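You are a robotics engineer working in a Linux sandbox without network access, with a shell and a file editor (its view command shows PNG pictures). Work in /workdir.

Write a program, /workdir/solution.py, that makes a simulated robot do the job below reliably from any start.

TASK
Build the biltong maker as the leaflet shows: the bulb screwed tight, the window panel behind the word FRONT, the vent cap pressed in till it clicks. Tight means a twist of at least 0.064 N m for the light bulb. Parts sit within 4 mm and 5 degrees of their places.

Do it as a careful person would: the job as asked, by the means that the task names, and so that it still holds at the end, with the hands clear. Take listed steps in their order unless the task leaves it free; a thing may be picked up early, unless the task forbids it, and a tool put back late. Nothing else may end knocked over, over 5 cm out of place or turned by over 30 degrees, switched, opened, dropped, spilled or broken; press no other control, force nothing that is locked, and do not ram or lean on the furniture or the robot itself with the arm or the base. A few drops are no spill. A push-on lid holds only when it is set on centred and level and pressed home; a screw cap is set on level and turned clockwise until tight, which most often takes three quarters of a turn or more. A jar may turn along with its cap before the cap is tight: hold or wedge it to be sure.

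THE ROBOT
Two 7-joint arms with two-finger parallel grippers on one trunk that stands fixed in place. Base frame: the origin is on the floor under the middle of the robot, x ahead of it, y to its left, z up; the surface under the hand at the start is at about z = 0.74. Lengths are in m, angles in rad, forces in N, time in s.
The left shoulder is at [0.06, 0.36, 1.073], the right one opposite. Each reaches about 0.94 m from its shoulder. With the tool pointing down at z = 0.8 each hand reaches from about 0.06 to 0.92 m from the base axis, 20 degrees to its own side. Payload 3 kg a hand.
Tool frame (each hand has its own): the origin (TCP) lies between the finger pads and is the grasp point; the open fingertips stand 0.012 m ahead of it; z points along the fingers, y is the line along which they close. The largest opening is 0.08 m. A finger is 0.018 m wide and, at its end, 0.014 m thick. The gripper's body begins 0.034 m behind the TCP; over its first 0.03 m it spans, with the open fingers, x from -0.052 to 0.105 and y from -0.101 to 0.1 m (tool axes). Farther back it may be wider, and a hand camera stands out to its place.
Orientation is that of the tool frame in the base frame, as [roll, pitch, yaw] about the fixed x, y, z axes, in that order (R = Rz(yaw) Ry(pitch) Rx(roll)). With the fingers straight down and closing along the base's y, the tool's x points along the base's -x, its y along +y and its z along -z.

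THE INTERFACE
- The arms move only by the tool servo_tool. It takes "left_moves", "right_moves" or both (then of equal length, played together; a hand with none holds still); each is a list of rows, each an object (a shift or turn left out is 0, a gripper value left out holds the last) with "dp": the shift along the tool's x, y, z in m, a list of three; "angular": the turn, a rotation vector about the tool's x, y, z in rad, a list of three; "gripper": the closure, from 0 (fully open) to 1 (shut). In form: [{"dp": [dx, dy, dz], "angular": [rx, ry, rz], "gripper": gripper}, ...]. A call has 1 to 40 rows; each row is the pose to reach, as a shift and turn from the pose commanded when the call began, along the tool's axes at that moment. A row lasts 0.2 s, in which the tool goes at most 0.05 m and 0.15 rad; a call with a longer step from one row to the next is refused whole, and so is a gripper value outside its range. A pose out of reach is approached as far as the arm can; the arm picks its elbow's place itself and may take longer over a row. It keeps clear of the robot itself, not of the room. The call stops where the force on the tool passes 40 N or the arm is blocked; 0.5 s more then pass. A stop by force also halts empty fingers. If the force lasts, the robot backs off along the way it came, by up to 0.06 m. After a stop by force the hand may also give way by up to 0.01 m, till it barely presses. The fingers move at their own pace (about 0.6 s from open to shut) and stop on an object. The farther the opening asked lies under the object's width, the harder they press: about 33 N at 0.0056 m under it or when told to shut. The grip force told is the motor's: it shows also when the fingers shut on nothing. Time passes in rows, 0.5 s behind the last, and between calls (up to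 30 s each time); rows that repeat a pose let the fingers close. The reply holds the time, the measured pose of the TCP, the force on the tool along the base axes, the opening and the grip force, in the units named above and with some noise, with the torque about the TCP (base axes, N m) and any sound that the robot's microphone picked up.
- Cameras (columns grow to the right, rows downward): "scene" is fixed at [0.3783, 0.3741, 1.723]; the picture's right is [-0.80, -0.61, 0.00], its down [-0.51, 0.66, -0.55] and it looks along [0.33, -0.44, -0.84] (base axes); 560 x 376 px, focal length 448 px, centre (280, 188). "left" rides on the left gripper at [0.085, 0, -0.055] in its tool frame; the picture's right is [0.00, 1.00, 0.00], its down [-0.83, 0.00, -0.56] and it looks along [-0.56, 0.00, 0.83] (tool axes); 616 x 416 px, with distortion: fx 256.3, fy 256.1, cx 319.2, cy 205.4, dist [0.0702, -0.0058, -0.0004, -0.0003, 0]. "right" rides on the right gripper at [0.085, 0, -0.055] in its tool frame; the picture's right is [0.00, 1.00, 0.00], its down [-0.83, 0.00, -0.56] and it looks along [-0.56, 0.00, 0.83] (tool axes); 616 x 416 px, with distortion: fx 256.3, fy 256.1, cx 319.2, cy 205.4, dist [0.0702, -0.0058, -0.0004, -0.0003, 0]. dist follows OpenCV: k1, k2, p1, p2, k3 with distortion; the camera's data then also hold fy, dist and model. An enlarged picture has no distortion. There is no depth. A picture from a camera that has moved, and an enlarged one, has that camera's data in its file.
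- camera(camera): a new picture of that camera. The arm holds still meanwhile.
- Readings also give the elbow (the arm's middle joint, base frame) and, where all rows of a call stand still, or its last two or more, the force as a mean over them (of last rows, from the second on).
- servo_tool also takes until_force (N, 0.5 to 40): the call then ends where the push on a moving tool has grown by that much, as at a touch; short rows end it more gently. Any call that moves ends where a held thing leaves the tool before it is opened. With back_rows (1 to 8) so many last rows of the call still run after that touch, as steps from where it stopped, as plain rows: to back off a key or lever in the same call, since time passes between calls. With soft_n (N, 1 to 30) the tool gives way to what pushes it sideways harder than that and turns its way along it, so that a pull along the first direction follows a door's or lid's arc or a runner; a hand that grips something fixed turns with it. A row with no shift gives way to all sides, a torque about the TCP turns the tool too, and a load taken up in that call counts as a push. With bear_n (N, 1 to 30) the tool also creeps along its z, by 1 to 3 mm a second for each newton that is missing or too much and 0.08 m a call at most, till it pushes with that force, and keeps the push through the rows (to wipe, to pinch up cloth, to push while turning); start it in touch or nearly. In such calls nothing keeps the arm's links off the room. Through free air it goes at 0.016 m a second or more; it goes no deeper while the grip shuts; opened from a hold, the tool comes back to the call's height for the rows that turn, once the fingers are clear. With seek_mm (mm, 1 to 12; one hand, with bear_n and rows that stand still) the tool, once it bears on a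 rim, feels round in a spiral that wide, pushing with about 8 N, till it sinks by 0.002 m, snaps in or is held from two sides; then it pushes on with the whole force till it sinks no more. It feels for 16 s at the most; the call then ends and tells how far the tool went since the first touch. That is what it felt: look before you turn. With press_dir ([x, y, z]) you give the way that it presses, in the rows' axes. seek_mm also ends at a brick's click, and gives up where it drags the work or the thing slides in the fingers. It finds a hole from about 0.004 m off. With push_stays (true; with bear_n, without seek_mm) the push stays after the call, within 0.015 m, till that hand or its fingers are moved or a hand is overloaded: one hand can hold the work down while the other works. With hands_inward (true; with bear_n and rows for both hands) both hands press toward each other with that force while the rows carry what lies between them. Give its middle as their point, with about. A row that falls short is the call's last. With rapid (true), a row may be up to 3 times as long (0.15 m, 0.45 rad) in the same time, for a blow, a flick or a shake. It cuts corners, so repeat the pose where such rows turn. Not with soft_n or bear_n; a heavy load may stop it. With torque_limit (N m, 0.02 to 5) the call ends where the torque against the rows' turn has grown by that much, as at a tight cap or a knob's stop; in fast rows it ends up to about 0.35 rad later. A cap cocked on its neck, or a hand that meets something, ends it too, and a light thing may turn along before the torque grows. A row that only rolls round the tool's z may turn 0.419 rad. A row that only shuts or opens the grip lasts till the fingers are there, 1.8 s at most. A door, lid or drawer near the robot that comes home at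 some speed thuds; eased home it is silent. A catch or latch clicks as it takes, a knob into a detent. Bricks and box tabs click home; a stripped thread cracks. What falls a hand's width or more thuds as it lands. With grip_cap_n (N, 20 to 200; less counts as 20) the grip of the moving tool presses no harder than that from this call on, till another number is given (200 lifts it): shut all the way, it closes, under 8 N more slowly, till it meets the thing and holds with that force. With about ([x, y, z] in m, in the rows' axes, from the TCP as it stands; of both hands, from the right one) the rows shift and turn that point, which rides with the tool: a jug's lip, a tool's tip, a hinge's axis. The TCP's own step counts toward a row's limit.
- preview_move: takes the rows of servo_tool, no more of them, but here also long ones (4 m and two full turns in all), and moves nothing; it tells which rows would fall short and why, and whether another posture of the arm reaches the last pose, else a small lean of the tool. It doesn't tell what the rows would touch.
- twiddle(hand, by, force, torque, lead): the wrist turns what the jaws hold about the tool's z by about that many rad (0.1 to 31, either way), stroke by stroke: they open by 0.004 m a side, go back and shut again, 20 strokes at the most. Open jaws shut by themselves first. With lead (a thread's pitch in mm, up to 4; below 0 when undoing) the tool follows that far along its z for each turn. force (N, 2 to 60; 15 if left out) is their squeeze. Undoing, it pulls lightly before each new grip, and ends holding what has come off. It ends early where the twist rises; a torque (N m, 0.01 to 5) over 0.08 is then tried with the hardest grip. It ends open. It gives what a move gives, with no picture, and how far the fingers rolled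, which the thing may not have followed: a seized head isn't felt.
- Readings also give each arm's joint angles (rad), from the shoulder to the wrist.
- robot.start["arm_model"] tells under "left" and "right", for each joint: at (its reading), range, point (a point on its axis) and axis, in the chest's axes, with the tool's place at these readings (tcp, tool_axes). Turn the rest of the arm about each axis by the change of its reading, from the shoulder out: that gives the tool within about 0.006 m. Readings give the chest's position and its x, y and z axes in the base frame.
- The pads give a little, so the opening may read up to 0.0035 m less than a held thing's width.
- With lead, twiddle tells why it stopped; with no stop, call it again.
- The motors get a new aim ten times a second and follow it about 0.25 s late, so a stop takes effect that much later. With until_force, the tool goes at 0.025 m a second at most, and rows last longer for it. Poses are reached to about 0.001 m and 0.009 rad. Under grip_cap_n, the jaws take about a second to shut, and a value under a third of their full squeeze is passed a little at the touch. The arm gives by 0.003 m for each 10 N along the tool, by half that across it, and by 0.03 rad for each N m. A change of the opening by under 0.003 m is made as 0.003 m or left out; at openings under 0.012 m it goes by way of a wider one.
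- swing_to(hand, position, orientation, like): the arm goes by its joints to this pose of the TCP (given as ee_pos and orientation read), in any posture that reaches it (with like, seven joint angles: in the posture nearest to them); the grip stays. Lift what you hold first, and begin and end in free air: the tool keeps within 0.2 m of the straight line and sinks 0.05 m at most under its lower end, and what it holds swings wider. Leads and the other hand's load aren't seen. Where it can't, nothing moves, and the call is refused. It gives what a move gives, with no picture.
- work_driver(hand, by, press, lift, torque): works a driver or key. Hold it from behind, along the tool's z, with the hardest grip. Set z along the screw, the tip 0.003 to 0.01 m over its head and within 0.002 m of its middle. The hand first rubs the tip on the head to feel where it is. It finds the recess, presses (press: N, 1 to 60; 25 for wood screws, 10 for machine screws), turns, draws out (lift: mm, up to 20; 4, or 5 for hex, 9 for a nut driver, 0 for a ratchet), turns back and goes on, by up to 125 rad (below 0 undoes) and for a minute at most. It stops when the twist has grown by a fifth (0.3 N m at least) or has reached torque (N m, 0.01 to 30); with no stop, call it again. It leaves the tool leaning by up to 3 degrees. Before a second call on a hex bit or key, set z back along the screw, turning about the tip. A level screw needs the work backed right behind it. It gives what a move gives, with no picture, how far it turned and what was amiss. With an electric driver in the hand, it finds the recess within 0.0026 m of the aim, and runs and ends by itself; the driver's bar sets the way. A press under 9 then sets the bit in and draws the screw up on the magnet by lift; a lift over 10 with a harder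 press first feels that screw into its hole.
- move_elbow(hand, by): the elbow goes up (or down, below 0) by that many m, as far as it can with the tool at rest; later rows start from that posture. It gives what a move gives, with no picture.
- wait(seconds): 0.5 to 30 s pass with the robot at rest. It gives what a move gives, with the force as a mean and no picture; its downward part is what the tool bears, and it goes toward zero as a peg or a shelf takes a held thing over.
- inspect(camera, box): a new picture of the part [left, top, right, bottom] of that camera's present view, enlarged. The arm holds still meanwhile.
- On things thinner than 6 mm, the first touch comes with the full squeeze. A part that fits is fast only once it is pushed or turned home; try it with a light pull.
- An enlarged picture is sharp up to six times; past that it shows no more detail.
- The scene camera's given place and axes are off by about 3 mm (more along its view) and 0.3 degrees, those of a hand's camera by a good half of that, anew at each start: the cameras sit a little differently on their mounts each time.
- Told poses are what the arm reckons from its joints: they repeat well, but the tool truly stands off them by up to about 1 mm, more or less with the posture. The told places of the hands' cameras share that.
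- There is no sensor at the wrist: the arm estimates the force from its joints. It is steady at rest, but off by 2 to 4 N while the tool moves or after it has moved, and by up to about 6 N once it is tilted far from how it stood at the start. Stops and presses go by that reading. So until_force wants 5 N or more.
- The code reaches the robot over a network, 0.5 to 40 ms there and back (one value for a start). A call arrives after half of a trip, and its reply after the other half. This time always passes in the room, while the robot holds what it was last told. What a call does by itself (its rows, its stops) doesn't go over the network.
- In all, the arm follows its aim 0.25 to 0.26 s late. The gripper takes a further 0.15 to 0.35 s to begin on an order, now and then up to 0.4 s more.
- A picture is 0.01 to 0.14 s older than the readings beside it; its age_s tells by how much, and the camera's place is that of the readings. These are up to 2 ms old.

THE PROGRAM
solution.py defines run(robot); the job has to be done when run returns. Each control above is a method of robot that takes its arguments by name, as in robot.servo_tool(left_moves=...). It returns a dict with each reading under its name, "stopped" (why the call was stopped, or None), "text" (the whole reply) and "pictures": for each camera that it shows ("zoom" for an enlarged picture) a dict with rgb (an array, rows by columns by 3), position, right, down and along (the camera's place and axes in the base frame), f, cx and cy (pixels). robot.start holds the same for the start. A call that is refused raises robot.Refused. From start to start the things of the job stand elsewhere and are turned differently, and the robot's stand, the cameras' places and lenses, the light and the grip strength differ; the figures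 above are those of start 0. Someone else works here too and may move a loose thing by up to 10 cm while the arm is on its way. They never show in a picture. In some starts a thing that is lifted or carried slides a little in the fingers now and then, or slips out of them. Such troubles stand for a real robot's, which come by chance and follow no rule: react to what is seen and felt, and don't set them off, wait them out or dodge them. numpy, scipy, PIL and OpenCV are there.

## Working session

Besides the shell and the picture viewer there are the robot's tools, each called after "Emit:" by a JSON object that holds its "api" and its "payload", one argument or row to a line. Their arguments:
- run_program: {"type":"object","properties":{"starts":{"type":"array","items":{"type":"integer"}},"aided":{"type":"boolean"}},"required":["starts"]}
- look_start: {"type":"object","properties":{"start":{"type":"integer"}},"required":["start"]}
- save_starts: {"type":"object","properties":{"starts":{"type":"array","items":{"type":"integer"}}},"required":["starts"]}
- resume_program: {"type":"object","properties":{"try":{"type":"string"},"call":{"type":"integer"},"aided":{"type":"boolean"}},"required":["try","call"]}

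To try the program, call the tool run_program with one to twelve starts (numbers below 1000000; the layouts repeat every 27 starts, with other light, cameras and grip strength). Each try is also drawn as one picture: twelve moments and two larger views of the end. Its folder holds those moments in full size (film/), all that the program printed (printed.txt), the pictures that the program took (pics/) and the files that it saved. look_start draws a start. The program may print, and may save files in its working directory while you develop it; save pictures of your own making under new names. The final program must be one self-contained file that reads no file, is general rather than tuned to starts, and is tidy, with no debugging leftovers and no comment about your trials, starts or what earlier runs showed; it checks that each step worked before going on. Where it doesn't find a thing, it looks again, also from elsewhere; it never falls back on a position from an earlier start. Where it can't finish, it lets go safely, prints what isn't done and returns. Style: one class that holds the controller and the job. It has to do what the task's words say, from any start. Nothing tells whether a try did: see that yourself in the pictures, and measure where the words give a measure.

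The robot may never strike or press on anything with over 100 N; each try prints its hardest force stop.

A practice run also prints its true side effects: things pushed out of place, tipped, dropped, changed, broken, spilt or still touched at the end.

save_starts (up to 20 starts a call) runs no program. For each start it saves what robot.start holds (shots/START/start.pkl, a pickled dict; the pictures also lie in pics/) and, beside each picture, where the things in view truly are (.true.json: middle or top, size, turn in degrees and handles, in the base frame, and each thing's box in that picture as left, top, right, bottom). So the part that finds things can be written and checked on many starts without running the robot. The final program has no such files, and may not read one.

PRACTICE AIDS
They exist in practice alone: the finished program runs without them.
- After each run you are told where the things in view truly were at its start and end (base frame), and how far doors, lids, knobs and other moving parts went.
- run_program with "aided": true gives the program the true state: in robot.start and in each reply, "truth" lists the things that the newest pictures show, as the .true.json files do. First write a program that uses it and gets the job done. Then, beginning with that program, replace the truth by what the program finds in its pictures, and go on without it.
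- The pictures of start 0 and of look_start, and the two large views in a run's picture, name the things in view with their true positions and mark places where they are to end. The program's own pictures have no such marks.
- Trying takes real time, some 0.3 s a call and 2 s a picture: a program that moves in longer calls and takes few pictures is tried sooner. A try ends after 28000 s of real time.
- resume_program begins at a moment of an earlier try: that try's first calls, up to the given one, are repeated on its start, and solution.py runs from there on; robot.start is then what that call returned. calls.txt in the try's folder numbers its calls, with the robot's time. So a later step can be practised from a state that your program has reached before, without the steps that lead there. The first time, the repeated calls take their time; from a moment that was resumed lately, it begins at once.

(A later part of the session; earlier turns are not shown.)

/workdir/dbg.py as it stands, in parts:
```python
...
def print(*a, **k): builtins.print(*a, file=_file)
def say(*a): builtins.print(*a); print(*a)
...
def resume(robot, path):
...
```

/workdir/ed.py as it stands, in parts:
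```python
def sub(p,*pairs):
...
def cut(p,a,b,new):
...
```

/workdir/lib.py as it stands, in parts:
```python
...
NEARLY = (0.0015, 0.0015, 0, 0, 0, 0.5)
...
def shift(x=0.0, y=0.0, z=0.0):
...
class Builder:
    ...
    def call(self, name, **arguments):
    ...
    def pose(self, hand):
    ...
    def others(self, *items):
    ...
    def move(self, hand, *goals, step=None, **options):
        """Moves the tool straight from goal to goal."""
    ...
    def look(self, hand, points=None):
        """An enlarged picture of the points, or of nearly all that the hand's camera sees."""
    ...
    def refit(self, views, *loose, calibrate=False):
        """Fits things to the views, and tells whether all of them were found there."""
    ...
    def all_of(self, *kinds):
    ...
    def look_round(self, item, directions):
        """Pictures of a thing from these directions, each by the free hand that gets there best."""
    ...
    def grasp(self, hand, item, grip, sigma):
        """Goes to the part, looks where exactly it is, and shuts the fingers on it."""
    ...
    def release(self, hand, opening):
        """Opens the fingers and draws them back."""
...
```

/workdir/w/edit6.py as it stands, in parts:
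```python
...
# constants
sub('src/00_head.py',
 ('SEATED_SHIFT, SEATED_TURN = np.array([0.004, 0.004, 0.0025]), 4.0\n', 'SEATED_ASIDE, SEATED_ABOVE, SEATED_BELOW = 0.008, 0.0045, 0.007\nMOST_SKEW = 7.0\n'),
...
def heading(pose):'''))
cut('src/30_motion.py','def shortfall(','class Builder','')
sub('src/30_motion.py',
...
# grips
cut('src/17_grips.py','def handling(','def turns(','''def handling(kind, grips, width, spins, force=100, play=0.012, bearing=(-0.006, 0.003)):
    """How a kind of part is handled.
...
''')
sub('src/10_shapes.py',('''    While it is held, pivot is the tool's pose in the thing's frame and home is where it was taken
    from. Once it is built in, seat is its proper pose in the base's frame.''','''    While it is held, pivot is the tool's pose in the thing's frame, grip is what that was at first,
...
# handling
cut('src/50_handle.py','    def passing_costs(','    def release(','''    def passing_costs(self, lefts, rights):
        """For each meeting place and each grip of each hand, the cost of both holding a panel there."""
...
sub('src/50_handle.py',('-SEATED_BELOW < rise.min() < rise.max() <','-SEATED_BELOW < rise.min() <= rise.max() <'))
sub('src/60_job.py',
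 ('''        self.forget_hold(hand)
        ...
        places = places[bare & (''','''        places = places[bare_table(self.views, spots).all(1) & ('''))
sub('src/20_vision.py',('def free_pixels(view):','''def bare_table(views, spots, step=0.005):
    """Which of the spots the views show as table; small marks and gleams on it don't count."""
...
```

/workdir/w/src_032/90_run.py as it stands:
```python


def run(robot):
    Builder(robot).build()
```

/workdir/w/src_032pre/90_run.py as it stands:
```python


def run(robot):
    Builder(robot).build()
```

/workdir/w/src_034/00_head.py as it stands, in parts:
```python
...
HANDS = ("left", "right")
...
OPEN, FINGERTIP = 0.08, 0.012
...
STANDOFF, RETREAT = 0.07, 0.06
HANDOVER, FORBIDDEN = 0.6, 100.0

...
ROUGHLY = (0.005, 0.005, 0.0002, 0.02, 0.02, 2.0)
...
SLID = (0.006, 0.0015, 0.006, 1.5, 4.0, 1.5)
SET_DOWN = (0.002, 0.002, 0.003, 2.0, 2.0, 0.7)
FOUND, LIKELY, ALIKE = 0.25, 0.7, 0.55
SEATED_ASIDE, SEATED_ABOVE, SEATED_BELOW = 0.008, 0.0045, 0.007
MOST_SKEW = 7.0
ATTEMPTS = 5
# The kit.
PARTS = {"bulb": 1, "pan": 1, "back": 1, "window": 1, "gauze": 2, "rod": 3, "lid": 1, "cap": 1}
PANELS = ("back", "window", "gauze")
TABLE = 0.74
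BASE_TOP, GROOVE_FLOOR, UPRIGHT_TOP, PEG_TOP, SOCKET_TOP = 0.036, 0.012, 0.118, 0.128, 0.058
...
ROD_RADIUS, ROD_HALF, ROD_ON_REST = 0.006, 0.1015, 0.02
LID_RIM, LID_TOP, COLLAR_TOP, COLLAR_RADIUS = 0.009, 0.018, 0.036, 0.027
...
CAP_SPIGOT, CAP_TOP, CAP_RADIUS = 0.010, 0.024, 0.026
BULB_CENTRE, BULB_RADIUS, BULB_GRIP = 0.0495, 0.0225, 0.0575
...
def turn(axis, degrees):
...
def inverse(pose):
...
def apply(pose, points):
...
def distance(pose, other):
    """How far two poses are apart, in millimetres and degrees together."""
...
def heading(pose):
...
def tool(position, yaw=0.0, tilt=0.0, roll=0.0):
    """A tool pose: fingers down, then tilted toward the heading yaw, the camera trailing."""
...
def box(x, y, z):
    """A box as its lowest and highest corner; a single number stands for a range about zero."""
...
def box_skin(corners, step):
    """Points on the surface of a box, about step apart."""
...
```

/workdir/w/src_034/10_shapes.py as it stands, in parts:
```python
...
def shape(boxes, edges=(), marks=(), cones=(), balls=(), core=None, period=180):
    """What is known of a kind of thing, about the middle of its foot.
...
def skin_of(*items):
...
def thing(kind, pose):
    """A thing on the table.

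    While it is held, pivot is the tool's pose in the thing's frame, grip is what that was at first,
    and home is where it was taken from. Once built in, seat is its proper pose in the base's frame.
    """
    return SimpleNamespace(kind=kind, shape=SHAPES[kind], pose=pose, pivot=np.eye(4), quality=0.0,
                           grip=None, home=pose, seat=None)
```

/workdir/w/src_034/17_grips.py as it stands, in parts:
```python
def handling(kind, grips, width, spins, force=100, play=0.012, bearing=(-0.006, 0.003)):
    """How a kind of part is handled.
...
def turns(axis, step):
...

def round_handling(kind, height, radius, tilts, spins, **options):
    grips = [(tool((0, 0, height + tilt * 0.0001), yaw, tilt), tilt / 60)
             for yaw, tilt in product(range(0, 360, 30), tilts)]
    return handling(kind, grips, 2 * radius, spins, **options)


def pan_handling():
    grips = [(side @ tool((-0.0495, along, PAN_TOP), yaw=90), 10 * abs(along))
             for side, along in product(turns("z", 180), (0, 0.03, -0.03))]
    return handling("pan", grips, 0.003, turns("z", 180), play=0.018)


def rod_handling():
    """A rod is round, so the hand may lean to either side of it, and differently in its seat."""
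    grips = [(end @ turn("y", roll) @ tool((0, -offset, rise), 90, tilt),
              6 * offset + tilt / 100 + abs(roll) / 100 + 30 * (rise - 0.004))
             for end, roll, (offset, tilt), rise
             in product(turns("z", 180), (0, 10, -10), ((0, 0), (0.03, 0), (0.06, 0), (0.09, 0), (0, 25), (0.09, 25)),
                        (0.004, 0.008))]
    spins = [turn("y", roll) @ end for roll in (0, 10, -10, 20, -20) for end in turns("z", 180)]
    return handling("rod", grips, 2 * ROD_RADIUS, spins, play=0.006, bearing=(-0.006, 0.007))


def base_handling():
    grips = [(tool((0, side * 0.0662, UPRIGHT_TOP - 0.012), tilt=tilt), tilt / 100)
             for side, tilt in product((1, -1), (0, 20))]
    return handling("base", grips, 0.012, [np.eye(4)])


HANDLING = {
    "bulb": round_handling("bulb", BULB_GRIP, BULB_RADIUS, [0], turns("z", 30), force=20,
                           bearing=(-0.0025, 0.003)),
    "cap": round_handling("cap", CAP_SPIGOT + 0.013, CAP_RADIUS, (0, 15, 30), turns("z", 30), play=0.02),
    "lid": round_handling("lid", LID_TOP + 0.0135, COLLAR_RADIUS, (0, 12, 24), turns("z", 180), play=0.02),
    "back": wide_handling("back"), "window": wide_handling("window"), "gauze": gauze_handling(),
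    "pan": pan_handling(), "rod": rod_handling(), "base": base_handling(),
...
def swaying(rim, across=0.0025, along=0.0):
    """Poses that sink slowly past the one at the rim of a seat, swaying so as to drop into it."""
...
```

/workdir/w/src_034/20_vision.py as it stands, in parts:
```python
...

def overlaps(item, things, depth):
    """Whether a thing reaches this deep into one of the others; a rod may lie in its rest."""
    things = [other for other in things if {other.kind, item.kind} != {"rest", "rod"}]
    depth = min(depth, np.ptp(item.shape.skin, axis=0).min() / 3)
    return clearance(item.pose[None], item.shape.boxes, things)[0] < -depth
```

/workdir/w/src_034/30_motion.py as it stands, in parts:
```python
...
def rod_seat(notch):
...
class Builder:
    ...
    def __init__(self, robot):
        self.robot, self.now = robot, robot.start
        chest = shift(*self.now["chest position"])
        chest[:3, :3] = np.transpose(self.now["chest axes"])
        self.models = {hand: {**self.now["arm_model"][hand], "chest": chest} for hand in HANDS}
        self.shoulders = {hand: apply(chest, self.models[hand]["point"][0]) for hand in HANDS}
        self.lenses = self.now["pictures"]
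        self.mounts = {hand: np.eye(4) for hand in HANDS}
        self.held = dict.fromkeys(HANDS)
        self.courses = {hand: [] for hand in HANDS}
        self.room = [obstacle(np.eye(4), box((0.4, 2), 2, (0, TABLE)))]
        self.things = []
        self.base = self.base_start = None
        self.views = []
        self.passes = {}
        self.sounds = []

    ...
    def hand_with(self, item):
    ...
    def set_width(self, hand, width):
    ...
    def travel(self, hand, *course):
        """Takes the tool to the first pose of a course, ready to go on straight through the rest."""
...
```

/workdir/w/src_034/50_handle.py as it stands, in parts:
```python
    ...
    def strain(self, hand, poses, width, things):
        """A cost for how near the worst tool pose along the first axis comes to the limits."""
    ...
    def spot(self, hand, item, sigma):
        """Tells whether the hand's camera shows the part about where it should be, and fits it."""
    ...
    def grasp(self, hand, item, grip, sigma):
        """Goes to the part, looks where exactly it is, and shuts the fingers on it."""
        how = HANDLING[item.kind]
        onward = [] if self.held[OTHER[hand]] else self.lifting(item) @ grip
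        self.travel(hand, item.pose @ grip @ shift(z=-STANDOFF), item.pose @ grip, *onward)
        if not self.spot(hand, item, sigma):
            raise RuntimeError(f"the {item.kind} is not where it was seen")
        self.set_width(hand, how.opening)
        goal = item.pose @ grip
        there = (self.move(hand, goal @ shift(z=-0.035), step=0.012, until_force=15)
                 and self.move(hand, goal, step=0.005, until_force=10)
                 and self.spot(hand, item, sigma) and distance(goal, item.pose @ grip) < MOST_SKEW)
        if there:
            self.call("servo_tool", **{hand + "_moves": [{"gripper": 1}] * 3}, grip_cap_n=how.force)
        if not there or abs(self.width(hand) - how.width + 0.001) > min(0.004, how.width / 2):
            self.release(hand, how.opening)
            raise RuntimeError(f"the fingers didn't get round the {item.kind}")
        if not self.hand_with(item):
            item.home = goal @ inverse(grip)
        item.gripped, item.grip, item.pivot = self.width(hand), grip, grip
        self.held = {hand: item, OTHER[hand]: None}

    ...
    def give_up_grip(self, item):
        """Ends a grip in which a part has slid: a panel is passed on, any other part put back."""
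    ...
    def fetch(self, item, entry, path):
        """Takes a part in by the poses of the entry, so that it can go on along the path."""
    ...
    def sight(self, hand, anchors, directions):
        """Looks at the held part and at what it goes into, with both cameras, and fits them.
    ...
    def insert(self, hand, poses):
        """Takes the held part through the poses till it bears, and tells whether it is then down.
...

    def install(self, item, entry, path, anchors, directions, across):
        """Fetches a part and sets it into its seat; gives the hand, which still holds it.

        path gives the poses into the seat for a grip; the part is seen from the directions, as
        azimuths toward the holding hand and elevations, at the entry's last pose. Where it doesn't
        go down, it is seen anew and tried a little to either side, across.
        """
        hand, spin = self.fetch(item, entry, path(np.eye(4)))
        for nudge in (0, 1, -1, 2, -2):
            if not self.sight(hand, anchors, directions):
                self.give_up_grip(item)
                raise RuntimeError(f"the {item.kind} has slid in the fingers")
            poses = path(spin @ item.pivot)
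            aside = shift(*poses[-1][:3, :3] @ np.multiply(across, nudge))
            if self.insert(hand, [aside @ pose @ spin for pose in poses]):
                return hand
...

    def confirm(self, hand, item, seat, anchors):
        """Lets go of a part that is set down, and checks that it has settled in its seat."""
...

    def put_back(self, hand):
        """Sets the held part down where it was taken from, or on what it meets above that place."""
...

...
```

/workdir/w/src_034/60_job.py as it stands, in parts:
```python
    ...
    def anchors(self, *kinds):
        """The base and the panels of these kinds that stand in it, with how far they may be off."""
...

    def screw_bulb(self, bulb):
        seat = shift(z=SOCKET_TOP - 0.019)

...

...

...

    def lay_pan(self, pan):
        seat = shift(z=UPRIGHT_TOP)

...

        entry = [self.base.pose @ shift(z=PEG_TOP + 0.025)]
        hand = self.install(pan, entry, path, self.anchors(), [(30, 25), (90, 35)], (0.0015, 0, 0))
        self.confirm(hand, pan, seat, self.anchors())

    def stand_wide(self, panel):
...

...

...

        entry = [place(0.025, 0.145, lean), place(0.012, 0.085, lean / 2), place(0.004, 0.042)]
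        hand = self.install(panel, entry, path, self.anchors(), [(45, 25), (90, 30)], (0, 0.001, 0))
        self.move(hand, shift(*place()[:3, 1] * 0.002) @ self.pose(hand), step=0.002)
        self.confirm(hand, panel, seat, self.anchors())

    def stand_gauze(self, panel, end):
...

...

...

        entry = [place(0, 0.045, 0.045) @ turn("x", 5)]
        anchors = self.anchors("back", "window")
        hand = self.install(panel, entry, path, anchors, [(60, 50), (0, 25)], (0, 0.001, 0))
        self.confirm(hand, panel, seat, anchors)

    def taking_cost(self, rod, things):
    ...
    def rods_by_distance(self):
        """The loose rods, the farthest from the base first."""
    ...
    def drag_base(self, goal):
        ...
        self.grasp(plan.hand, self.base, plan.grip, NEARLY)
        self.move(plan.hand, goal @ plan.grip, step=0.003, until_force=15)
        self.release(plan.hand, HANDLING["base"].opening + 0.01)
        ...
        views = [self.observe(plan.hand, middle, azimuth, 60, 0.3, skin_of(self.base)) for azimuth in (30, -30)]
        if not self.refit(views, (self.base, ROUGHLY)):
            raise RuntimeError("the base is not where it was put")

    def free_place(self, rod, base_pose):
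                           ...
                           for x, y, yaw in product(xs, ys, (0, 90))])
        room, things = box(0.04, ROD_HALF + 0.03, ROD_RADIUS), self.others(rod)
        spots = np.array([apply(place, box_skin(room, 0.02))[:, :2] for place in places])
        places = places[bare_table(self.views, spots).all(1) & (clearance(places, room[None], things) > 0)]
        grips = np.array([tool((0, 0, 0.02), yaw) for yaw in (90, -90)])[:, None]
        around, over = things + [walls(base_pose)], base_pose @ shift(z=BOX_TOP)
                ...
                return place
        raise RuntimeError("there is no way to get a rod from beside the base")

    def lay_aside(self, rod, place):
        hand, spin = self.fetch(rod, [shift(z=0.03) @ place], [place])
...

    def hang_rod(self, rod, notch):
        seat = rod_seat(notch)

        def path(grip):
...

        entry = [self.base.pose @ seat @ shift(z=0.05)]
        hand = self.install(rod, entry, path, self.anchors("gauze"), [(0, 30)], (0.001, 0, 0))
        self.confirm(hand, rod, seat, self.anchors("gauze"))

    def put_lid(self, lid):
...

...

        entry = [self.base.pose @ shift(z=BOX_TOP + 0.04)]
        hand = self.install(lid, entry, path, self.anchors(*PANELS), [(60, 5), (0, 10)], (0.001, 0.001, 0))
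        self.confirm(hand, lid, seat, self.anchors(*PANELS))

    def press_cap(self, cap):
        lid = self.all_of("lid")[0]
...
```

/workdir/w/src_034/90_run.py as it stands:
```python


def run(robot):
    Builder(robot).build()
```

```bash
cd /workdir && sed -n 120,220p src/15_arm.py | grep -n "def \|\"\"\"" ; sed -n '/^def clearance/,/^def [a-z]/p;/^def obstacle/,/^def [a-z]/p' src/15_arm.py; cat w/sim.py w/all.sh off.py ed.py build.sh
```

```text
4:def swivel_of(model, angles):
5:    """By how many degrees the elbow's axis is off level."""
9:def joint_rates(pose, points, axes):
13:def joints_for(model, angles, goal):
14:    """The joint angles for a nearby tool pose: the arm turns its joints as little as may be."""
29:def joints_round(model, angles, third):
30:    """Joint angles, a small step apart, that swing the elbow round till the third joint has this angle.
33:    """
47:def joints_along(model, angles, poses):
48:    """The joint angles as the tool moves on from the first pose, and by how much it falls short."""
57:def links_at(hand, model, postures):
66:def separation(poses, boxes, item):
67:    """How far boxes, carried by each of the poses, keep from a thing; negative when they overlap."""
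83:def clearance(poses, boxes, things):
84:    """How far boxes, carried by each of the poses, keep from all the things, up to 5 cm."""
97:def obstacle(pose, *boxes):
def clearance(poses, boxes, things):
    """How far boxes, carried by each of the poses, keep from all the things, up to 5 cm."""
    gaps = np.full(len(poses), 0.05)
    corners = boxes.reshape(-1, 3)
    middles = poses[:, :3] @ np.r_[(corners.min(0) + corners.max(0)) / 2, 1]
    for item in things:
        local, theirs = apply(inverse(item.pose), middles), item.shape.boxes.reshape(-1, 3)
        away = np.linalg.norm(local - np.clip(local, theirs.min(0), theirs.max(0)), axis=1)
        near = away < np.linalg.norm(np.ptp(corners, axis=0)) / 2 + gaps
        if near.any():
            gaps[near] = np.minimum(gaps[near], separation(poses[near], boxes, item))
    return gaps


def obstacle(pose, *boxes):
def obstacle(pose, *boxes):
    return SimpleNamespace(kind="obstacle", pose=pose, shape=SimpleNamespace(boxes=np.array(boxes)))
"runs the real steps on a kinematic robot with perfect vision"
from dry import world,plan_view
from off import *
import off,time
off.plan_view=plan_view
off.fit=lambda *a,**k:None
_B=Builder.__mro__[1]
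class Sim(_B):
    log=False
    def __init__(s,robot):
        super().__init__(robot);s.now['stopped']=None;s.calls=0;s.notes=[];s.swings=0;s.worst={};s.step=''
    def say(s,*a):
        if s.log: builtins.print('   ',*a)
    def watch(s,h,postures):
        things=s.others(s.held[h])+s.room+s.arm(OTHER[h])
        g=min(clearance(p,b,things).min() for p,b in links_at(h,s.models[h],postures))
        if g<s.worst.get(s.step,(1,))[0]:
            names=[t.kind for t in s.others(s.held[h])]+['table','room','stand','HAND','WRIST','ARM']
            L=links_at(h,s.models[h],postures);c=min((clearance(p,b,[t]).min(),n,ln) for t,n in zip(things,names) for (p,b),ln in zip(L,('wrist','arm')))
            who=sys._getframe(4).f_code.co_name
            s.worst[s.step]=(g,f'{h[0]}.{c[2]}-{c[1]}@{who}',s.calls)
            if g<0: s.say('TIGHT',round(g*1e3),s.worst[s.step][1],np.round(tool_angles(h,linkage(s.models[h],postures[-1])[0]),2),np.round(tool_angles(OTHER[h],s.pose(OTHER[h])),2))
    def call(s,name,**a):
        s.calls+=1;n=s.now=dict(s.now);n['stopped']=None;s.sounds.append('heard: snap')
        if name=='servo_tool':
            for h in HANDS:
                rows=a.get(h+'_moves')
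                if not rows: continue
                A=s.pose(h);P=[A];prev=np.eye(4)
                assert len(rows)<=40
                for r in rows:
                    D=twist(np.r_[r.get('dp',[0,0,0]),r.get('angular',[0,0,0])]);e=untwist(inverse(prev)@D);prev=D
                    assert np.linalg.norm(e[:3])<=0.05 and np.linalg.norm(e[3:])<=0.15,e
                    P.append(A@D)
                    if 'gripper' in r: n[h+'_width']=max(0.08*(1-r['gripper']),s.target if r['gripper']==1 else 0)
                m=s.models[h];Q=joints_along(m,s.joints(h),np.array(P))[0];s.watch(h,Q)
                T=linkage(m,Q[-1])[0]@inverse(linkage(m,Q[0])[0])@A
                err=untwist(inverse(P[-1])@T)
                if np.linalg.norm(err[:3])<.003 and np.linalg.norm(err[3:])<.02: T=P[-1]
                else: s.notes.append(f'short {s.step} {h} {mm(inverse(P[-1])@T)}')
                n[h+'_joint angles']=Q[-1].tolist();n[h+'_ee_pos']=T[:3,3].tolist();n[h+'_orientation']=Rotation.from_matrix(T[:3,:3]).as_euler('xyz').tolist()
                n['t']+=.2*len(rows)+.5
        elif name=='swing_to':
            h=a['hand'];s.swings+=1;s.watch(h,[np.array(a['like'])]);n[h+'_joint angles']=a['like'];n['t']+=1.5;s.say('swing',h,round(swivel_of(s.models[h],s.joints(h))))
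        elif name=='twiddle': n['stopped']='the twist at the wrist rose to the torque asked for'
        for h,i in s.held.items():
            if i: i.pose=s.pose(h)@inverse(i.pivot)
        return n
    def look(s,*a,**k): s.calls+=1
    def insert(s,*a): super().insert(*a);return True
    def refit(s,views,*loose,**k):
        for i,_ in loose: i.quality=.6;i.spread=np.zeros(6)
        return True
    def grasp(s,hand,item,grip,*a,**k):
        s.target=HANDLING[item.kind].width-.001;return super().grasp(hand,item,grip,*a,**k)
    def go(s,hand,goal,things):
        s.say('go',hand,np.round(tool_angles(hand,s.pose(hand)),2),'->',np.round(tool_angles(hand,goal),2));t=time.process_time()
        super().go(hand,goal,things);sw=swivel_of(s.models[hand],s.joints(hand));s.say('   sw',round(sw),np.round(s.joints(hand),2),'cpu',round(time.process_time()-t,1))
    def best_swing(s,hand,path,*a):
        r=super().best_swing(hand,path,*a)
        if r[0]>.003: s.say('  best_swing',hand,len(path),np.round(r[:2],3),np.round(s.joints(hand),2),'miss',round(joints_along(s.models[hand],r[2][-1],path)[1],3),np.round(tool_angles(hand,path[-1]),2))
        return r
    def route(s,hand,goal,things):
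        r=super().route(hand,goal,things)
        if r[1]>0:
            path=s.path_to(hand,*r[0]);m=s.margins(hand,path,s.width(hand),things,s.held[hand])
            s.say('  route lack',round(r[1],3),np.round(r[0][1:-1],2).tolist(),*[np.round(v[::3]*1e3).astype(int) for v in m])
        return r
    def vantage(s,*a,**k):
        r=super().vantage(*a,**k);s.say('vantage cost',round(r[1],2));return r
    def plan(s,*a,**k):
        p=super().plan(*a,**k);g=lambda G:np.round(np.r_[G[:3,3]*1e3,tool_angles('right',G)[3:]]).astype(int).tolist();s.say('PLAN',a[0].kind,round(p.cost,2),p.giver,g(p.first),p.hand,g(p.grip));return p
    def confirm(s,hand,item,seat,*a,**k):
        item.pose=shift(z=(s.base.pose@seat)[2,3]-item.pose[2,3])@item.pose
        P=item.pose;s.release(hand,HANDLING[item.kind].opening);item.pose=P
        found=inverse(s.base.pose)@item.pose
        item.seat=min(seat@HANDLING[item.kind].spins,key=lambda p:np.abs(p-found).sum());item.pose=s.base.pose@item.seat
off.print=lambda *a,**k:None
def sim(s,log=(),stop=99):
    t=time.process_time();b=world(s,Sim);res='ok'
    b.rise()
    for k,(f,part) in enumerate(b.steps()):
        if k==0: continue
        if k>stop: break
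        b.step=NAMES[k];b.log=k in log
        try: f(*([part] if part else []))
        except RuntimeError as e: res=f'FAIL {k} {NAMES[k]} {e}';break
    else:
        b.step='park'
        try:
            for h in HANDS: b.park(h)
        except RuntimeError as e: res=f'FAIL park {e}'
    tight={k:f'{g*1e3:.0f} {h}' for k,(g,h,c) in b.worst.items() if g<0.002}
    builtins.print(f'{s:2d}',np.round(b.base.pose[:2,3],3),res,'calls',b.calls,'swings',b.swings,f't {b.now["t"]:.0f} cpu {time.process_time()-t:.0f}',tight,b.notes[:3],flush=True)
    return b
if __name__=='__main__':
    a=sys.argv[1:]
    if '-' in a: sim(int(a[0]),list(map(int,a[2:])))
    else:
        for s in map(int,a): sim(s)
#!/bin/bash
export OMP_NUM_THREADS=1 OPENBLAS_NUM_THREADS=1
echo ${@:-$(seq 0 26)} | tr ' ' '\n' | xargs -P2 -n1 python3 ${SIM:-sim.py} > all.txt 2>&1
sort -n all.txt | cut -c1-${W:-260}
"offline helpers: a Builder on a kinematic fake robot"
import sys,pickle,os,glob
sys.path.insert(0,'/workdir')
src=open('/workdir/lib.py').read()+open('/workdir/dbg.py').read().replace("open('log.txt', 'w', buffering=1)","sys.stdout")
exec(compile(src,'sol','exec'),globals())
class Fake:
    Refused=ValueError
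    def __init__(s,start):
        s.start=dict(start);s.now=dict(start);s.now['text']='';s.now['stopped']=None;s.paths=[]
    def T(s,h): return shift(*s.now[h+'_ee_pos'])@turn('xyz',np.degrees(s.now[h+'_orientation']))
    def put(s,h,T):
        s.now[h+'_ee_pos']=T[:3,3].tolist();s.now[h+'_orientation']=Rotation.from_matrix(T[:3,:3]).as_euler('xyz').tolist()
    def servo_tool(s,left_moves=None,right_moves=None,**k):
        for h,rows in(('left',left_moves),('right',right_moves)):
            if not rows: continue
            assert len(rows)<=40
            A=s.T(h);prev=np.eye(4)
            for r in rows:
                D=twist(np.r_[r.get('dp',[0,0,0]),r.get('angular',[0,0,0])]);e=untwist(inverse(prev)@D);prev=D
                assert np.linalg.norm(e[:3])<=0.05 and np.linalg.norm(e[3:])<=0.15,e
                if 'gripper' in r: s.now[h+'_width']=0.08*(1-r['gripper'])
            s.put(h,A@D);s.now['t']+=0.2*len(rows)+0.5
        return dict(s.now)
def offline(path):
    d=pickle.load(open(path,'rb'));st=dict(d['start']);st['pictures']=pickle.load(open('/workdir/shots/0/start.pkl','rb'))['pictures']
    b=Builder(Fake(st));b.load(path);return b
def last(s): return sorted(glob.glob(f'/workdir/runs/*_start{s}'))[-1]
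def sub(p,*pairs):
    p='/workdir/'+p;s=open(p).read()
    for a,b in pairs:
        assert a in s,(p,a)
        s=s.replace(a,b)
    open(p,'w').write(s)
def cut(p,a,b,new):
    "replace from the start of a up to the start of b (None: the end)"
    p='/workdir/'+p;s=open(p).read();i=s.index(a);j=len(s) if b is None else s.index(b,i+1)
    open(p,'w').write(s[:i]+new+s[j:])
#!/bin/bash
# ./build.sh [experiment.py]  -> solution.py ; also lib.py (without run) for offline tests
cd /workdir
cat $(ls src/[0-8]*.py) > lib.py
if [ -n "$1" ]; then cat lib.py dbg.py "$1" > solution.py; else cat lib.py src/90_run.py > solution.py; fi
python3 -m py_compile solution.py
```

```bash
cd /workdir && cat > e16.py <<'E'
def run(robot):
    b=resume(robot,'/workdir/runs/034_start85/s0.pkl')
    goal=shift(0.025)@b.base.pose
    plan=b.plan(b.base,[goal],b.others(b.base))
    h=plan.hand
    b.grasp(h,b.base,plan.grip,NEARLY)
    b.call('wait',seconds=0.5); say('rest',b.now[h+'_contact_force'],b.now[h+'_wrist_torque'],b.now[h+'_ee_pos'])
    p=b.pose(h)
    for k in range(1,9):
        b.move(h,shift(0.003*k)@p,step=0.003,until_force=30)
        say(k,b.now[h+'_contact_force'],b.now[h+'_wrist_torque'],b.now[h+'_ee_pos'],str(b.now['stopped'])[:30])
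    b.release(h,0.034)
E
./build.sh e16.py
```

```text
(no output)
```

Emit:
{"api": "resume_program", "payload": {
  "try": "034_start85",
  "call": 25,
  "aided": true
}}

```text
start 85: the program ran to its end; ended at 68 s after 18 calls; force stops 0; side effects: none; picture: runs/036_start85/film.png
truly, at the start (base frame, m): back panel middle [0.615, 0.344, 0.866], turned 15.0 degrees; window panel middle [0.643, 0.243, 0.866], turned 15.0 degrees; gauze panel middle [0.628, 0.299, 0.865], turned 15.0 degrees; gauze panel middle [0.655, 0.199, 0.865], turned 15.0 degrees; drip pan middle [0.518, -0.372, 0.749], turned -84.0 degrees; hanging rod middle [0.48, -0.073, 0.76], turned -94.0 degrees; hanging rod middle [0.514, -0.076, 0.76], turned -94.0 degrees; hanging rod middle [0.59, -0.013, 0.746], turned -89.0 degrees; vented lid middle [0.722, -0.36, 0.758], turned 77.0 degrees; light bulb middle [0.525, 0.092, 0.78], turned -85.0 degrees; vent cap middle [0.493, -0.223, 0.752], turned -84.0 degrees; panel holder middle [0.637, 0.265, 0.758], turned -75.0 degrees; bulb stand middle [0.525, 0.092, 0.752], turned -85.0 degrees; rod rest middle [0.514, -0.076, 0.75], turned -94.0 degrees; grooved base middle [0.695, -0.07, 0.804], turned -90.0 degrees
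truly, at the end (base frame, m): back panel middle [0.615, 0.344, 0.866], turned 15.0 degrees; window panel middle [0.643, 0.243, 0.866], turned 15.0 degrees; gauze panel middle [0.628, 0.299, 0.865], turned 15.0 degrees; gauze panel middle [0.655, 0.199, 0.865], turned 15.0 degrees; drip pan middle [0.518, -0.372, 0.749], turned -84.0 degrees; hanging rod middle [0.48, -0.073, 0.76], turned -94.0 degrees; hanging rod middle [0.514, -0.076, 0.76], turned -94.0 degrees; hanging rod middle [0.59, -0.013, 0.746], turned -89.0 degrees; vented lid middle [0.722, -0.36, 0.758], turned 77.0 degrees; light bulb middle [0.525, 0.092, 0.78], turned -85.0 degrees; vent cap middle [0.493, -0.223, 0.752], turned -84.0 degrees; grooved base middle [0.72, -0.07, 0.804], turned -90.0 degrees; bulb stand middle [0.525, 0.092, 0.752], turned -85.0 degrees; rod rest middle [0.514, -0.076, 0.75], turned -94.0 degrees; panel holder middle [0.637, 0.265, 0.758], turned -75.0 degrees; leaflet middle [0.954, -0.336, 0.873], turned -92.0 degrees
rest [2.8, 0.5, 0.3] [0.18, 0.26, 0.07] [0.6937, -0.0038, 0.8468]
1 [-4.7, 2.2, 3.0] [-0.11, -0.21, 0.03] [0.6957, -0.0042, 0.8467] None
2 [-5.7, 1.5, 2.6] [0.06, 0.16, -0.19] [0.6982, -0.0045, 0.8464] None
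3 [-1.0, 0.8, -0.2] [-0.41, 0.23, -0.26] [0.7034, -0.0042, 0.8463] None
4 [-4.1, -0.3, -2.2] [-0.28, -0.09, -0.28] [0.7049, -0.0038, 0.8463] None
5 [-6.0, 1.3, -0.7] [-0.14, -0.23, -0.41] [0.7089, -0.0033, 0.8463] None
6 [-2.3, 1.2, -2.4] [-0.29, -0.19, -0.27] [0.7127, -0.0031, 0.8462] None
7 [-1.3, 0.6, -4.1] [-0.34, 0.19, -0.4] [0.7147, -0.0032, 0.846] None
8 [-0.8, 1.3, -6.4] [-0.03, 0.04, -0.13] [0.7186, -0.004, 0.847] None
```

```bash
cd /workdir && cp -r src w/src_036 && cat > w/edit7.py <<'E'
import sys; sys.path.insert(0,'/workdir')
from ed import *
# ---- constants and things
sub('src/00_head.py',
("SET_DOWN = (0.002, 0.002, 0.003, 2.0, 2.0, 0.7)\n","SET_DOWN = (0.002, 0.002, 0.003, 2.0, 2.0, 0.7)\nDROPPED = (0.005, 0.005, 0.004, 3.0, 3.0, 2.5)\n"),
("HANDOVER, FORBIDDEN","GRAZE = 0.0015\nHANDOVER, FORBIDDEN"))
sub('src/10_shapes.py',
("""    and home is where it was taken from. Once built in, seat is its proper pose in the base's frame.
""","""    and home is where it was taken from. seats are the poses in the base's frame in which it may
    end, and seat is the one that it has once it is built in.
"""),
("grip=None, home=pose, seat=None)","grip=None, home=pose, seats=[], seat=None)"))
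sub('src/30_motion.py',("box((0.4, 2), 2, (0, TABLE)))]","box((0.4, 2), 2, (0, TABLE - GRAZE)))]"))
# ---- grips
cut('src/17_grips.py','def round_handling','def pan_handling','''def round_handling(kind, heights, radius, tilts, spins, **options):
    """A round part is held at the first of the heights at which the fingers have room."""
    grips = [(tool((0, 0, height + tilt * 0.0001), yaw, tilt), tilt / 60 + 0.3 * rank)
             for (rank, height), yaw, tilt in product(enumerate(heights), range(0, 360, 30), tilts)]
    return handling(kind, grips, 2 * radius, spins, **options)


''')
cut('src/17_grips.py','def rod_handling','def base_handling','''def rod_handling():
    """A rod is round, so the hand may lean to either side of it, and differently in its seat."""
    holds = (0, 0), (0.03, 0), (0.06, 0), (0.09, 0), (0, 25), (0.09, 25)
    grips = [(end @ turn("y", roll) @ tool((0, -offset, rise), 90, tilt),
              6 * offset + tilt / 100 + abs(roll) / 100 + 35 * (rise + 0.001))
             for end, roll, (offset, tilt), rise
             in product(turns("z", 180), (0, 10, -10, 25, -25), holds, (-0.001, 0.003, 0.0065))]
    spins = [turn("y", roll) @ end for roll in (0, 10, -10, 20, -20) for end in turns("z", 180)]
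    return handling("rod", grips, 2 * ROD_RADIUS, spins, play=0.006, bearing=(-0.006, 0.007))


''')
cut('src/17_grips.py','    "bulb": round_handling','    "back": wide_handling','''    "bulb": round_handling("bulb", (BULB_CENTRE + 0.002, BULB_GRIP), BULB_RADIUS, [0],
                           turns("z", 30), force=20, bearing=(-0.0025, 0.003)),
    "cap": round_handling("cap", (0.017, 0.023, 0.028), CAP_RADIUS, (0, 15, 30), turns("z", 90),
                          play=0.014),
    "lid": round_handling("lid", [LID_TOP + 0.0135], COLLAR_RADIUS, (0, 12, 24), turns("z", 180),
                          play=0.02),
''')
# ---- lying on things
sub('src/20_vision.py',("def overlaps(item","""def resting(item, things):
    \"\"\"The pose in which a thing comes to lie on the table, or on these things where they are low.\"\"\"
    low, high = item.shape.boxes[0]
    foot = box_skin(box(high[0], high[1], (item.shape.skin[:, 2].min(),) * 2), 0.008)
    place = shift(*item.pose[:2, 3]) @ turn("z", heading(item.pose))
    tops = np.full(len(foot), TABLE)
    for other in things:
        spots = apply(inverse(other.pose) @ place, foot)[:, :2]
        for low, high in other.shape.boxes + (0, 0, other.pose[2, 3]):
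            over = ((low[:2] < spots) & (spots < high[:2])).all(1) & (high[2] < TABLE + 0.04)
            tops[over] = np.maximum(tops[over], high[2])
    leans = [turn("xy", angles) for angles in product(sorted(range(-16, 17, 2), key=abs), repeat=2)]
    heights = [round((tops - apply(lean, foot)[:, 2]).max(), 4) for lean in leans]
    return shift(z=min(heights)) @ place @ leans[np.argmin(heights)]


def overlaps(item"""))
# ---- handling
cut('src/50_handle.py','    def install(','    def put_back','''    def install(self, item, seats, entry, path, anchors, directions, across, shove=(0, 0, 0)):
        """Fetches a part, sets it into its seat, lets go and checks that it has settled there.

        path gives the poses into the seat for a grip; the part is seen from the directions, as
        azimuths toward the holding hand and elevations, at the entry's last pose. Where it doesn't
        go down, it is seen anew and tried a little to either side, across. Once down, it is shoved.
        """
        item.seats = seats
        if not self.hand_with(item) and self.seat_of(item) is not None and self.seated(item, anchors):
            return
        hand, spin = self.fetch(item, entry, path(np.eye(4)))
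        for nudge in (0, 1, -1, 2, -2):
            if not self.sight(hand, anchors, directions):
                self.give_up_grip(item)
                raise RuntimeError(f"the {item.kind} has slid in the fingers")
            poses = path(spin @ item.pivot)
            aside = shift(*poses[-1][:3, :3] @ np.multiply(across, nudge))
            if self.insert(hand, [aside @ pose @ spin for pose in poses]):
                break
            rise = shift(z=poses[0][2, 3] - item.pose[2, 3])
            self.move(hand, rise @ self.pose(hand), entry[-1] @ spin @ item.pivot, step=0.006)
        else:
            raise RuntimeError(f"the {item.kind} doesn't go into its seat")
        if np.any(shove):
            self.move(hand, shift(*shove) @ self.pose(hand), step=0.002)
        self.release(hand, HANDLING[item.kind].opening)
        if not self.seated(item, anchors):
            raise RuntimeError(f"the {item.kind} has not settled in its seat")

    def seat_of(self, item):
        """The seat that a part lies in, if any."""
        found = inverse(self.base.pose) @ item.pose
        seat = min((seat @ spin for seat in item.seats for spin in HANDLING[item.kind].spins),
                   key=lambda pose: np.abs(pose - found).sum())
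        foot = item.shape.skin[item.shape.skin[:, 2] == item.shape.skin[:, 2].min()]
        rise = apply(found, foot)[:, 2] - apply(seat, foot)[:, 2]
        near = np.linalg.norm((found - seat)[:2, 3]) < SEATED_ASIDE
        return seat if near and -SEATED_BELOW < rise.min() <= rise.max() < SEATED_ABOVE else None

    def seated(self, item, anchors):
        """Looks whether a part lies in a seat; if so, it counts as built in from now on."""
        parts, item.seat = [item, *(anchor for anchor, _ in anchors)], None
        views = [self.look(hand, skin_of(*parts)) for hand in HANDS]
        for directions in ([], [(30, 50), (-30, 50)]):
            views += self.look_round(item, directions)
            self.refit(views, (item, SET_DOWN), *anchors)
            item.seat = self.seat_of(item) if item.quality > FOUND else None
            if item.seat is not None:
                return True
        return False

    def come_over(self, item, height, width, tilts=(0,)):
        """Takes the hand that gets there best to above a point this high on a built-in part.

        It gives the hand, and the tool's pose at that point.
        """
        point = apply(self.base.pose @ item.seat, (0, 0, height))
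        poses = np.array([tool(point, *angles) for angles in product(range(-90, 91, 30), tilts)])
        course = np.array([shift(z=RETREAT) @ poses, poses])
        costs = np.array([self.strain(hand, course, width, self.others(item))
                          + [distance(self.pose(hand), pose) / 1000 for pose in poses]
                          for hand in HANDS])
        side, best = np.unravel_index(costs.argmin(), costs.shape)
        self.travel(HANDS[side], *course[:, best])
        self.set_width(HANDS[side], width)
        return HANDS[side], poses[best]

''')
sub('src/50_handle.py',
("""        if not self.hand_with(item):
            self.grasp(plan.giver,""","""        if not self.hand_with(item):
            self.sounds = []
            self.grasp(plan.giver,"""),
("""        there = (self.move(hand, goal @ shift(z=-0.035), step=0.012, until_force=15)
                 and self.move(hand, goal, step=0.005, until_force=10)
                 and self.spot(hand, item, sigma) and distance(goal, item.pose @ grip) < MOST_SKEW)
""","""        if self.move(hand, goal @ shift(z=-0.035), step=0.012, until_force=15):
            self.move(hand, goal, step=0.005, until_force=10)
        there = (distance(self.pose(hand), goal) < 4 and self.spot(hand, item, sigma)
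                 and distance(goal, item.pose @ grip) < MOST_SKEW)
"""))
# ---- job
cut('src/60_job.py','    def screw_bulb','    def lay_pan','''    def set_bulb(self, bulb):
        def over(height):
            return self.base.pose @ shift(z=SOCKET_TOP + height)

        def path(_):
            return [over(0.004), *swaying(over(-0.005), 0.0015, 0.0015), over(-0.008), over(-0.01)]

        self.install(bulb, [shift(z=SOCKET_TOP - 0.01)], [over(0.09), over(0.012)], path,
                     self.anchors(), [(25, 25), (-25, 35)], (0.002, 0, 0))

    def tighten_bulb(self):
        bulb, opening = self.all_of("bulb")[0], HANDLING["bulb"].opening
        hand, grip = self.come_over(bulb, BULB_GRIP, opening + 0.01)
        self.move(hand, grip, step=0.006, until_force=10)
        self.set_width(hand, opening)
        turning = (self.call("twiddle", hand=hand, by=25, torque=0.18, lead=2.8) for _ in range(4))
        tight = any("torque" in (reply["stopped"] or "") for reply in turning)
        self.release(hand, opening)
        if not tight:
            raise RuntimeError("the bulb has not come tight")
        bulb.seats = [shift(z=SOCKET_TOP - 0.019)]
        bulb.pose = self.base.pose @ bulb.seats[0]
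        if not self.seated(bulb, self.anchors()):
            bulb.seat = inverse(self.base.pose) @ bulb.pose
            raise RuntimeError("the bulb is not all the way in")

''')
sub('src/60_job.py',
("""        hand = self.install(pan, entry, path, self.anchors(), [(30, 25), (90, 35)], (0.0015, 0, 0))
        self.confirm(hand, pan, seat, self.anchors())
""","""        self.install(pan, [seat], entry, path, self.anchors(), [(30, 25), (90, 35)], (0.0015, 0, 0))
"""),
("""        hand = self.install(panel, entry, path, self.anchors(), [(45, 25), (90, 30)], (0, 0.001, 0))
        self.move(hand, shift(*place()[:3, 1] * 0.002) @ self.pose(hand), step=0.002)
        self.confirm(hand, panel, seat, self.anchors())
""","""        self.install(panel, [seat], entry, path, self.anchors(), [(45, 25), (90, 30)],
                     (0, 0.001, 0), shove=0.002 * place()[:3, 1])
"""),
("""        anchors = self.anchors("back", "window")
        hand = self.install(panel, entry, path, anchors, [(60, 50), (0, 25)], (0, 0.001, 0))
        self.confirm(hand, panel, seat, anchors)
""","""        self.install(panel, [seat], entry, path, self.anchors("back", "window"),
                     [(60, 50), (0, 25)], (0, 0.001, 0))
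"""),
("""    def hang_rod(self, rod, notch):
        seat = rod_seat(notch)
""","""    def hang_rod(self, rod):
        taken = [other.seat[0, 3] for other in self.all_of("rod") if other.seat is not None]
        seats = [seat for seat in map(rod_seat, (1, -1, 0)) if seat[0, 3] not in taken]
        seat = seats[0]
"""),
("""        hand = self.install(rod, entry, path, self.anchors("gauze"), [(0, 30)], (0.001, 0, 0))
        self.confirm(hand, rod, seat, self.anchors("gauze"))
""","""        self.install(rod, seats, entry, path, self.anchors("gauze"), [(0, 30)], (0.001, 0, 0))
"""),
("""        hand = self.install(lid, entry, path, self.anchors(*PANELS), [(60, 5), (0, 10)], (0.001, 0.001, 0))
        self.confirm(hand, lid, seat, self.anchors(*PANELS))
""","""        self.install(lid, [seat], entry, path, self.anchors(*PANELS), [(60, 5), (0, 10)],
                     (0.001, 0.001, 0))
"""),
("step=0.003, until_force=15)","step=0.003, until_force=30)"),
("""        if not self.refit(views, (self.base, ROUGHLY)):
            raise RuntimeError("the base is not where it was put")""","""        if not self.refit(views, (self.base, ROUGHLY)) or distance(self.base.pose, goal) > 8:
            raise RuntimeError("the base is not where it was to go")"""),
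("""        room, things = box(0.04, ROD_HALF + 0.03, ROD_RADIUS), self.others(rod)
""","""        room, things = box(0.04, ROD_HALF + 0.03, ROD_RADIUS), self.others(rod)
        if not self.hand_with(rod) and self.taking_cost(rod, things) >= FORBIDDEN:
            raise RuntimeError("there is no way to get a rod from beside the base")
"""),
("""        raise RuntimeError("there is no way to get a rod from beside the base")

    def lay""","""        raise RuntimeError("there is no place to lay a rod aside")

    def lay"""))
cut('src/60_job.py','    def press_cap',None,'''    def lid_anchors(self):
        return [(self.base, NEARLY), (self.all_of("lid")[0], NEARLY)]

    def set_cap(self, cap):
        lid, collar = self.all_of("lid")[0], shift(z=COLLAR_TOP)

        def path(_):
            return [lid.pose @ collar @ shift(z=height) for height in (0.004, -0.004)]

        self.install(cap, [lid.seat @ collar @ shift(z=-0.008)], [lid.pose @ collar @ shift(z=0.012)],
                     path, self.lid_anchors(), [(75, 15), (0, 15)], (0.0015, 0, 0))

    def press_cap(self):
        """Presses on the cap's middle with the shut fingertips."""
        cap = self.all_of("cap")[0]
        hand, touch = self.come_over(cap, CAP_TOP + FINGERTIP, 0.0, (0, 15, 30))
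        self.move(hand, shift(z=0.012) @ touch, step=0.012)
        self.move(hand, shift(z=-0.004) @ touch, step=0.003, until_force=6)
        self.call("servo_tool", **{hand + "_moves": [{}] * 15}, bear_n=30,
                  press_dir=(-self.pose(hand)[2, :3]).tolist())
        self.move(hand, shift(z=RETREAT) @ self.pose(hand), step=0.012)
        self.set_width(hand, OPEN)
        if not any("snap" in sound or "click" in sound for sound in self.sounds):
            raise RuntimeError("the cap has not clicked")
''')
open('/workdir/src/70_steps.py','w').write('''
    def preparations(self):
        """The steps that make room for the hands, each with the part that it moves."""
        yield self.clear_base, None
        for rod in self.rods_by_distance():
            yield self.make_room, rod
        yield self.draw_base_near, None

    def steps(self):
        """The steps in the leaflet's order, each with its name and the kind of part it fetches."""
        return [("set the bulb in", self.set_bulb, "bulb"),
                ("screw the bulb tight", self.tighten_bulb, None),
                ("lay the drip pan on", self.lay_pan, "pan"),
                ("stand the back panel in", self.stand_wide, "back"),
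                ("stand the window panel in", self.stand_wide, "window"),
                *(("stand a gauze panel in", partial(self.stand_gauze, end=end), "gauze")
                  for end in (-1, 1)),
                *[("hang a rod", self.hang_rod, "rod")] * 3,
                ("put the lid on", self.put_lid, "lid"),
                ("set the vent cap in", self.set_cap, "cap"),
                ("press the vent cap till it clicks", self.press_cap, None)]

    def loose(self, kind):
        """The part of this kind that is to be fetched next."""
        parts = self.rods_by_distance() if kind == "rod" else self.all_of(kind)
        return next((part for part in parts if part.seat is None), None)

    def succeeds(self, action, *arguments):
        try:
            action(*arguments)
        except (RuntimeError, self.robot.Refused) as trouble:
            print(f"Trouble: {trouble}.")
            return False
        return True

    def attempt(self, step, part):
        """Does a step, looking the table over anew after each mishap; tells whether it got done."""
        for count in range(ATTEMPTS):
            if count and step != self.survey and not self.succeeds(self.find_again, part):
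                continue
            if self.succeeds(step, *([part] if part else [])):
                return True
        self.let_go()
        return False

    def let_go(self):
        """Sets down whatever is still held."""
        for hand in HANDS:
            if self.held[hand] and not self.succeeds(self.put_back, hand) and self.held[hand]:
                self.succeeds(self.set_down, hand)

    def build(self):
        to_do = self.steps()
        self.rise()
        if self.attempt(self.survey, None):
            for step, part in self.preparations():
                self.attempt(step, part)
            while to_do and self.attempt(to_do[0][1], self.loose(to_do[0][2])):
                to_do.pop(0)
        for hand in HANDS:
            self.succeeds(self.park, hand)
        left = ", ".join(name for name, _, _ in to_do)
        print(f"Not done: {left}." if left else "The biltong maker is built.")
''')
sub('src/00_head.py',('PARTS = {"bulb": 1, "pan": 1, "back": 1, "window": 1, "gauze": 2, "rod": 3, "lid": 1, "cap": 1}\n',''))
E
python3 w/edit7.py && ./build.sh && echo ok
```

```text
ok
```

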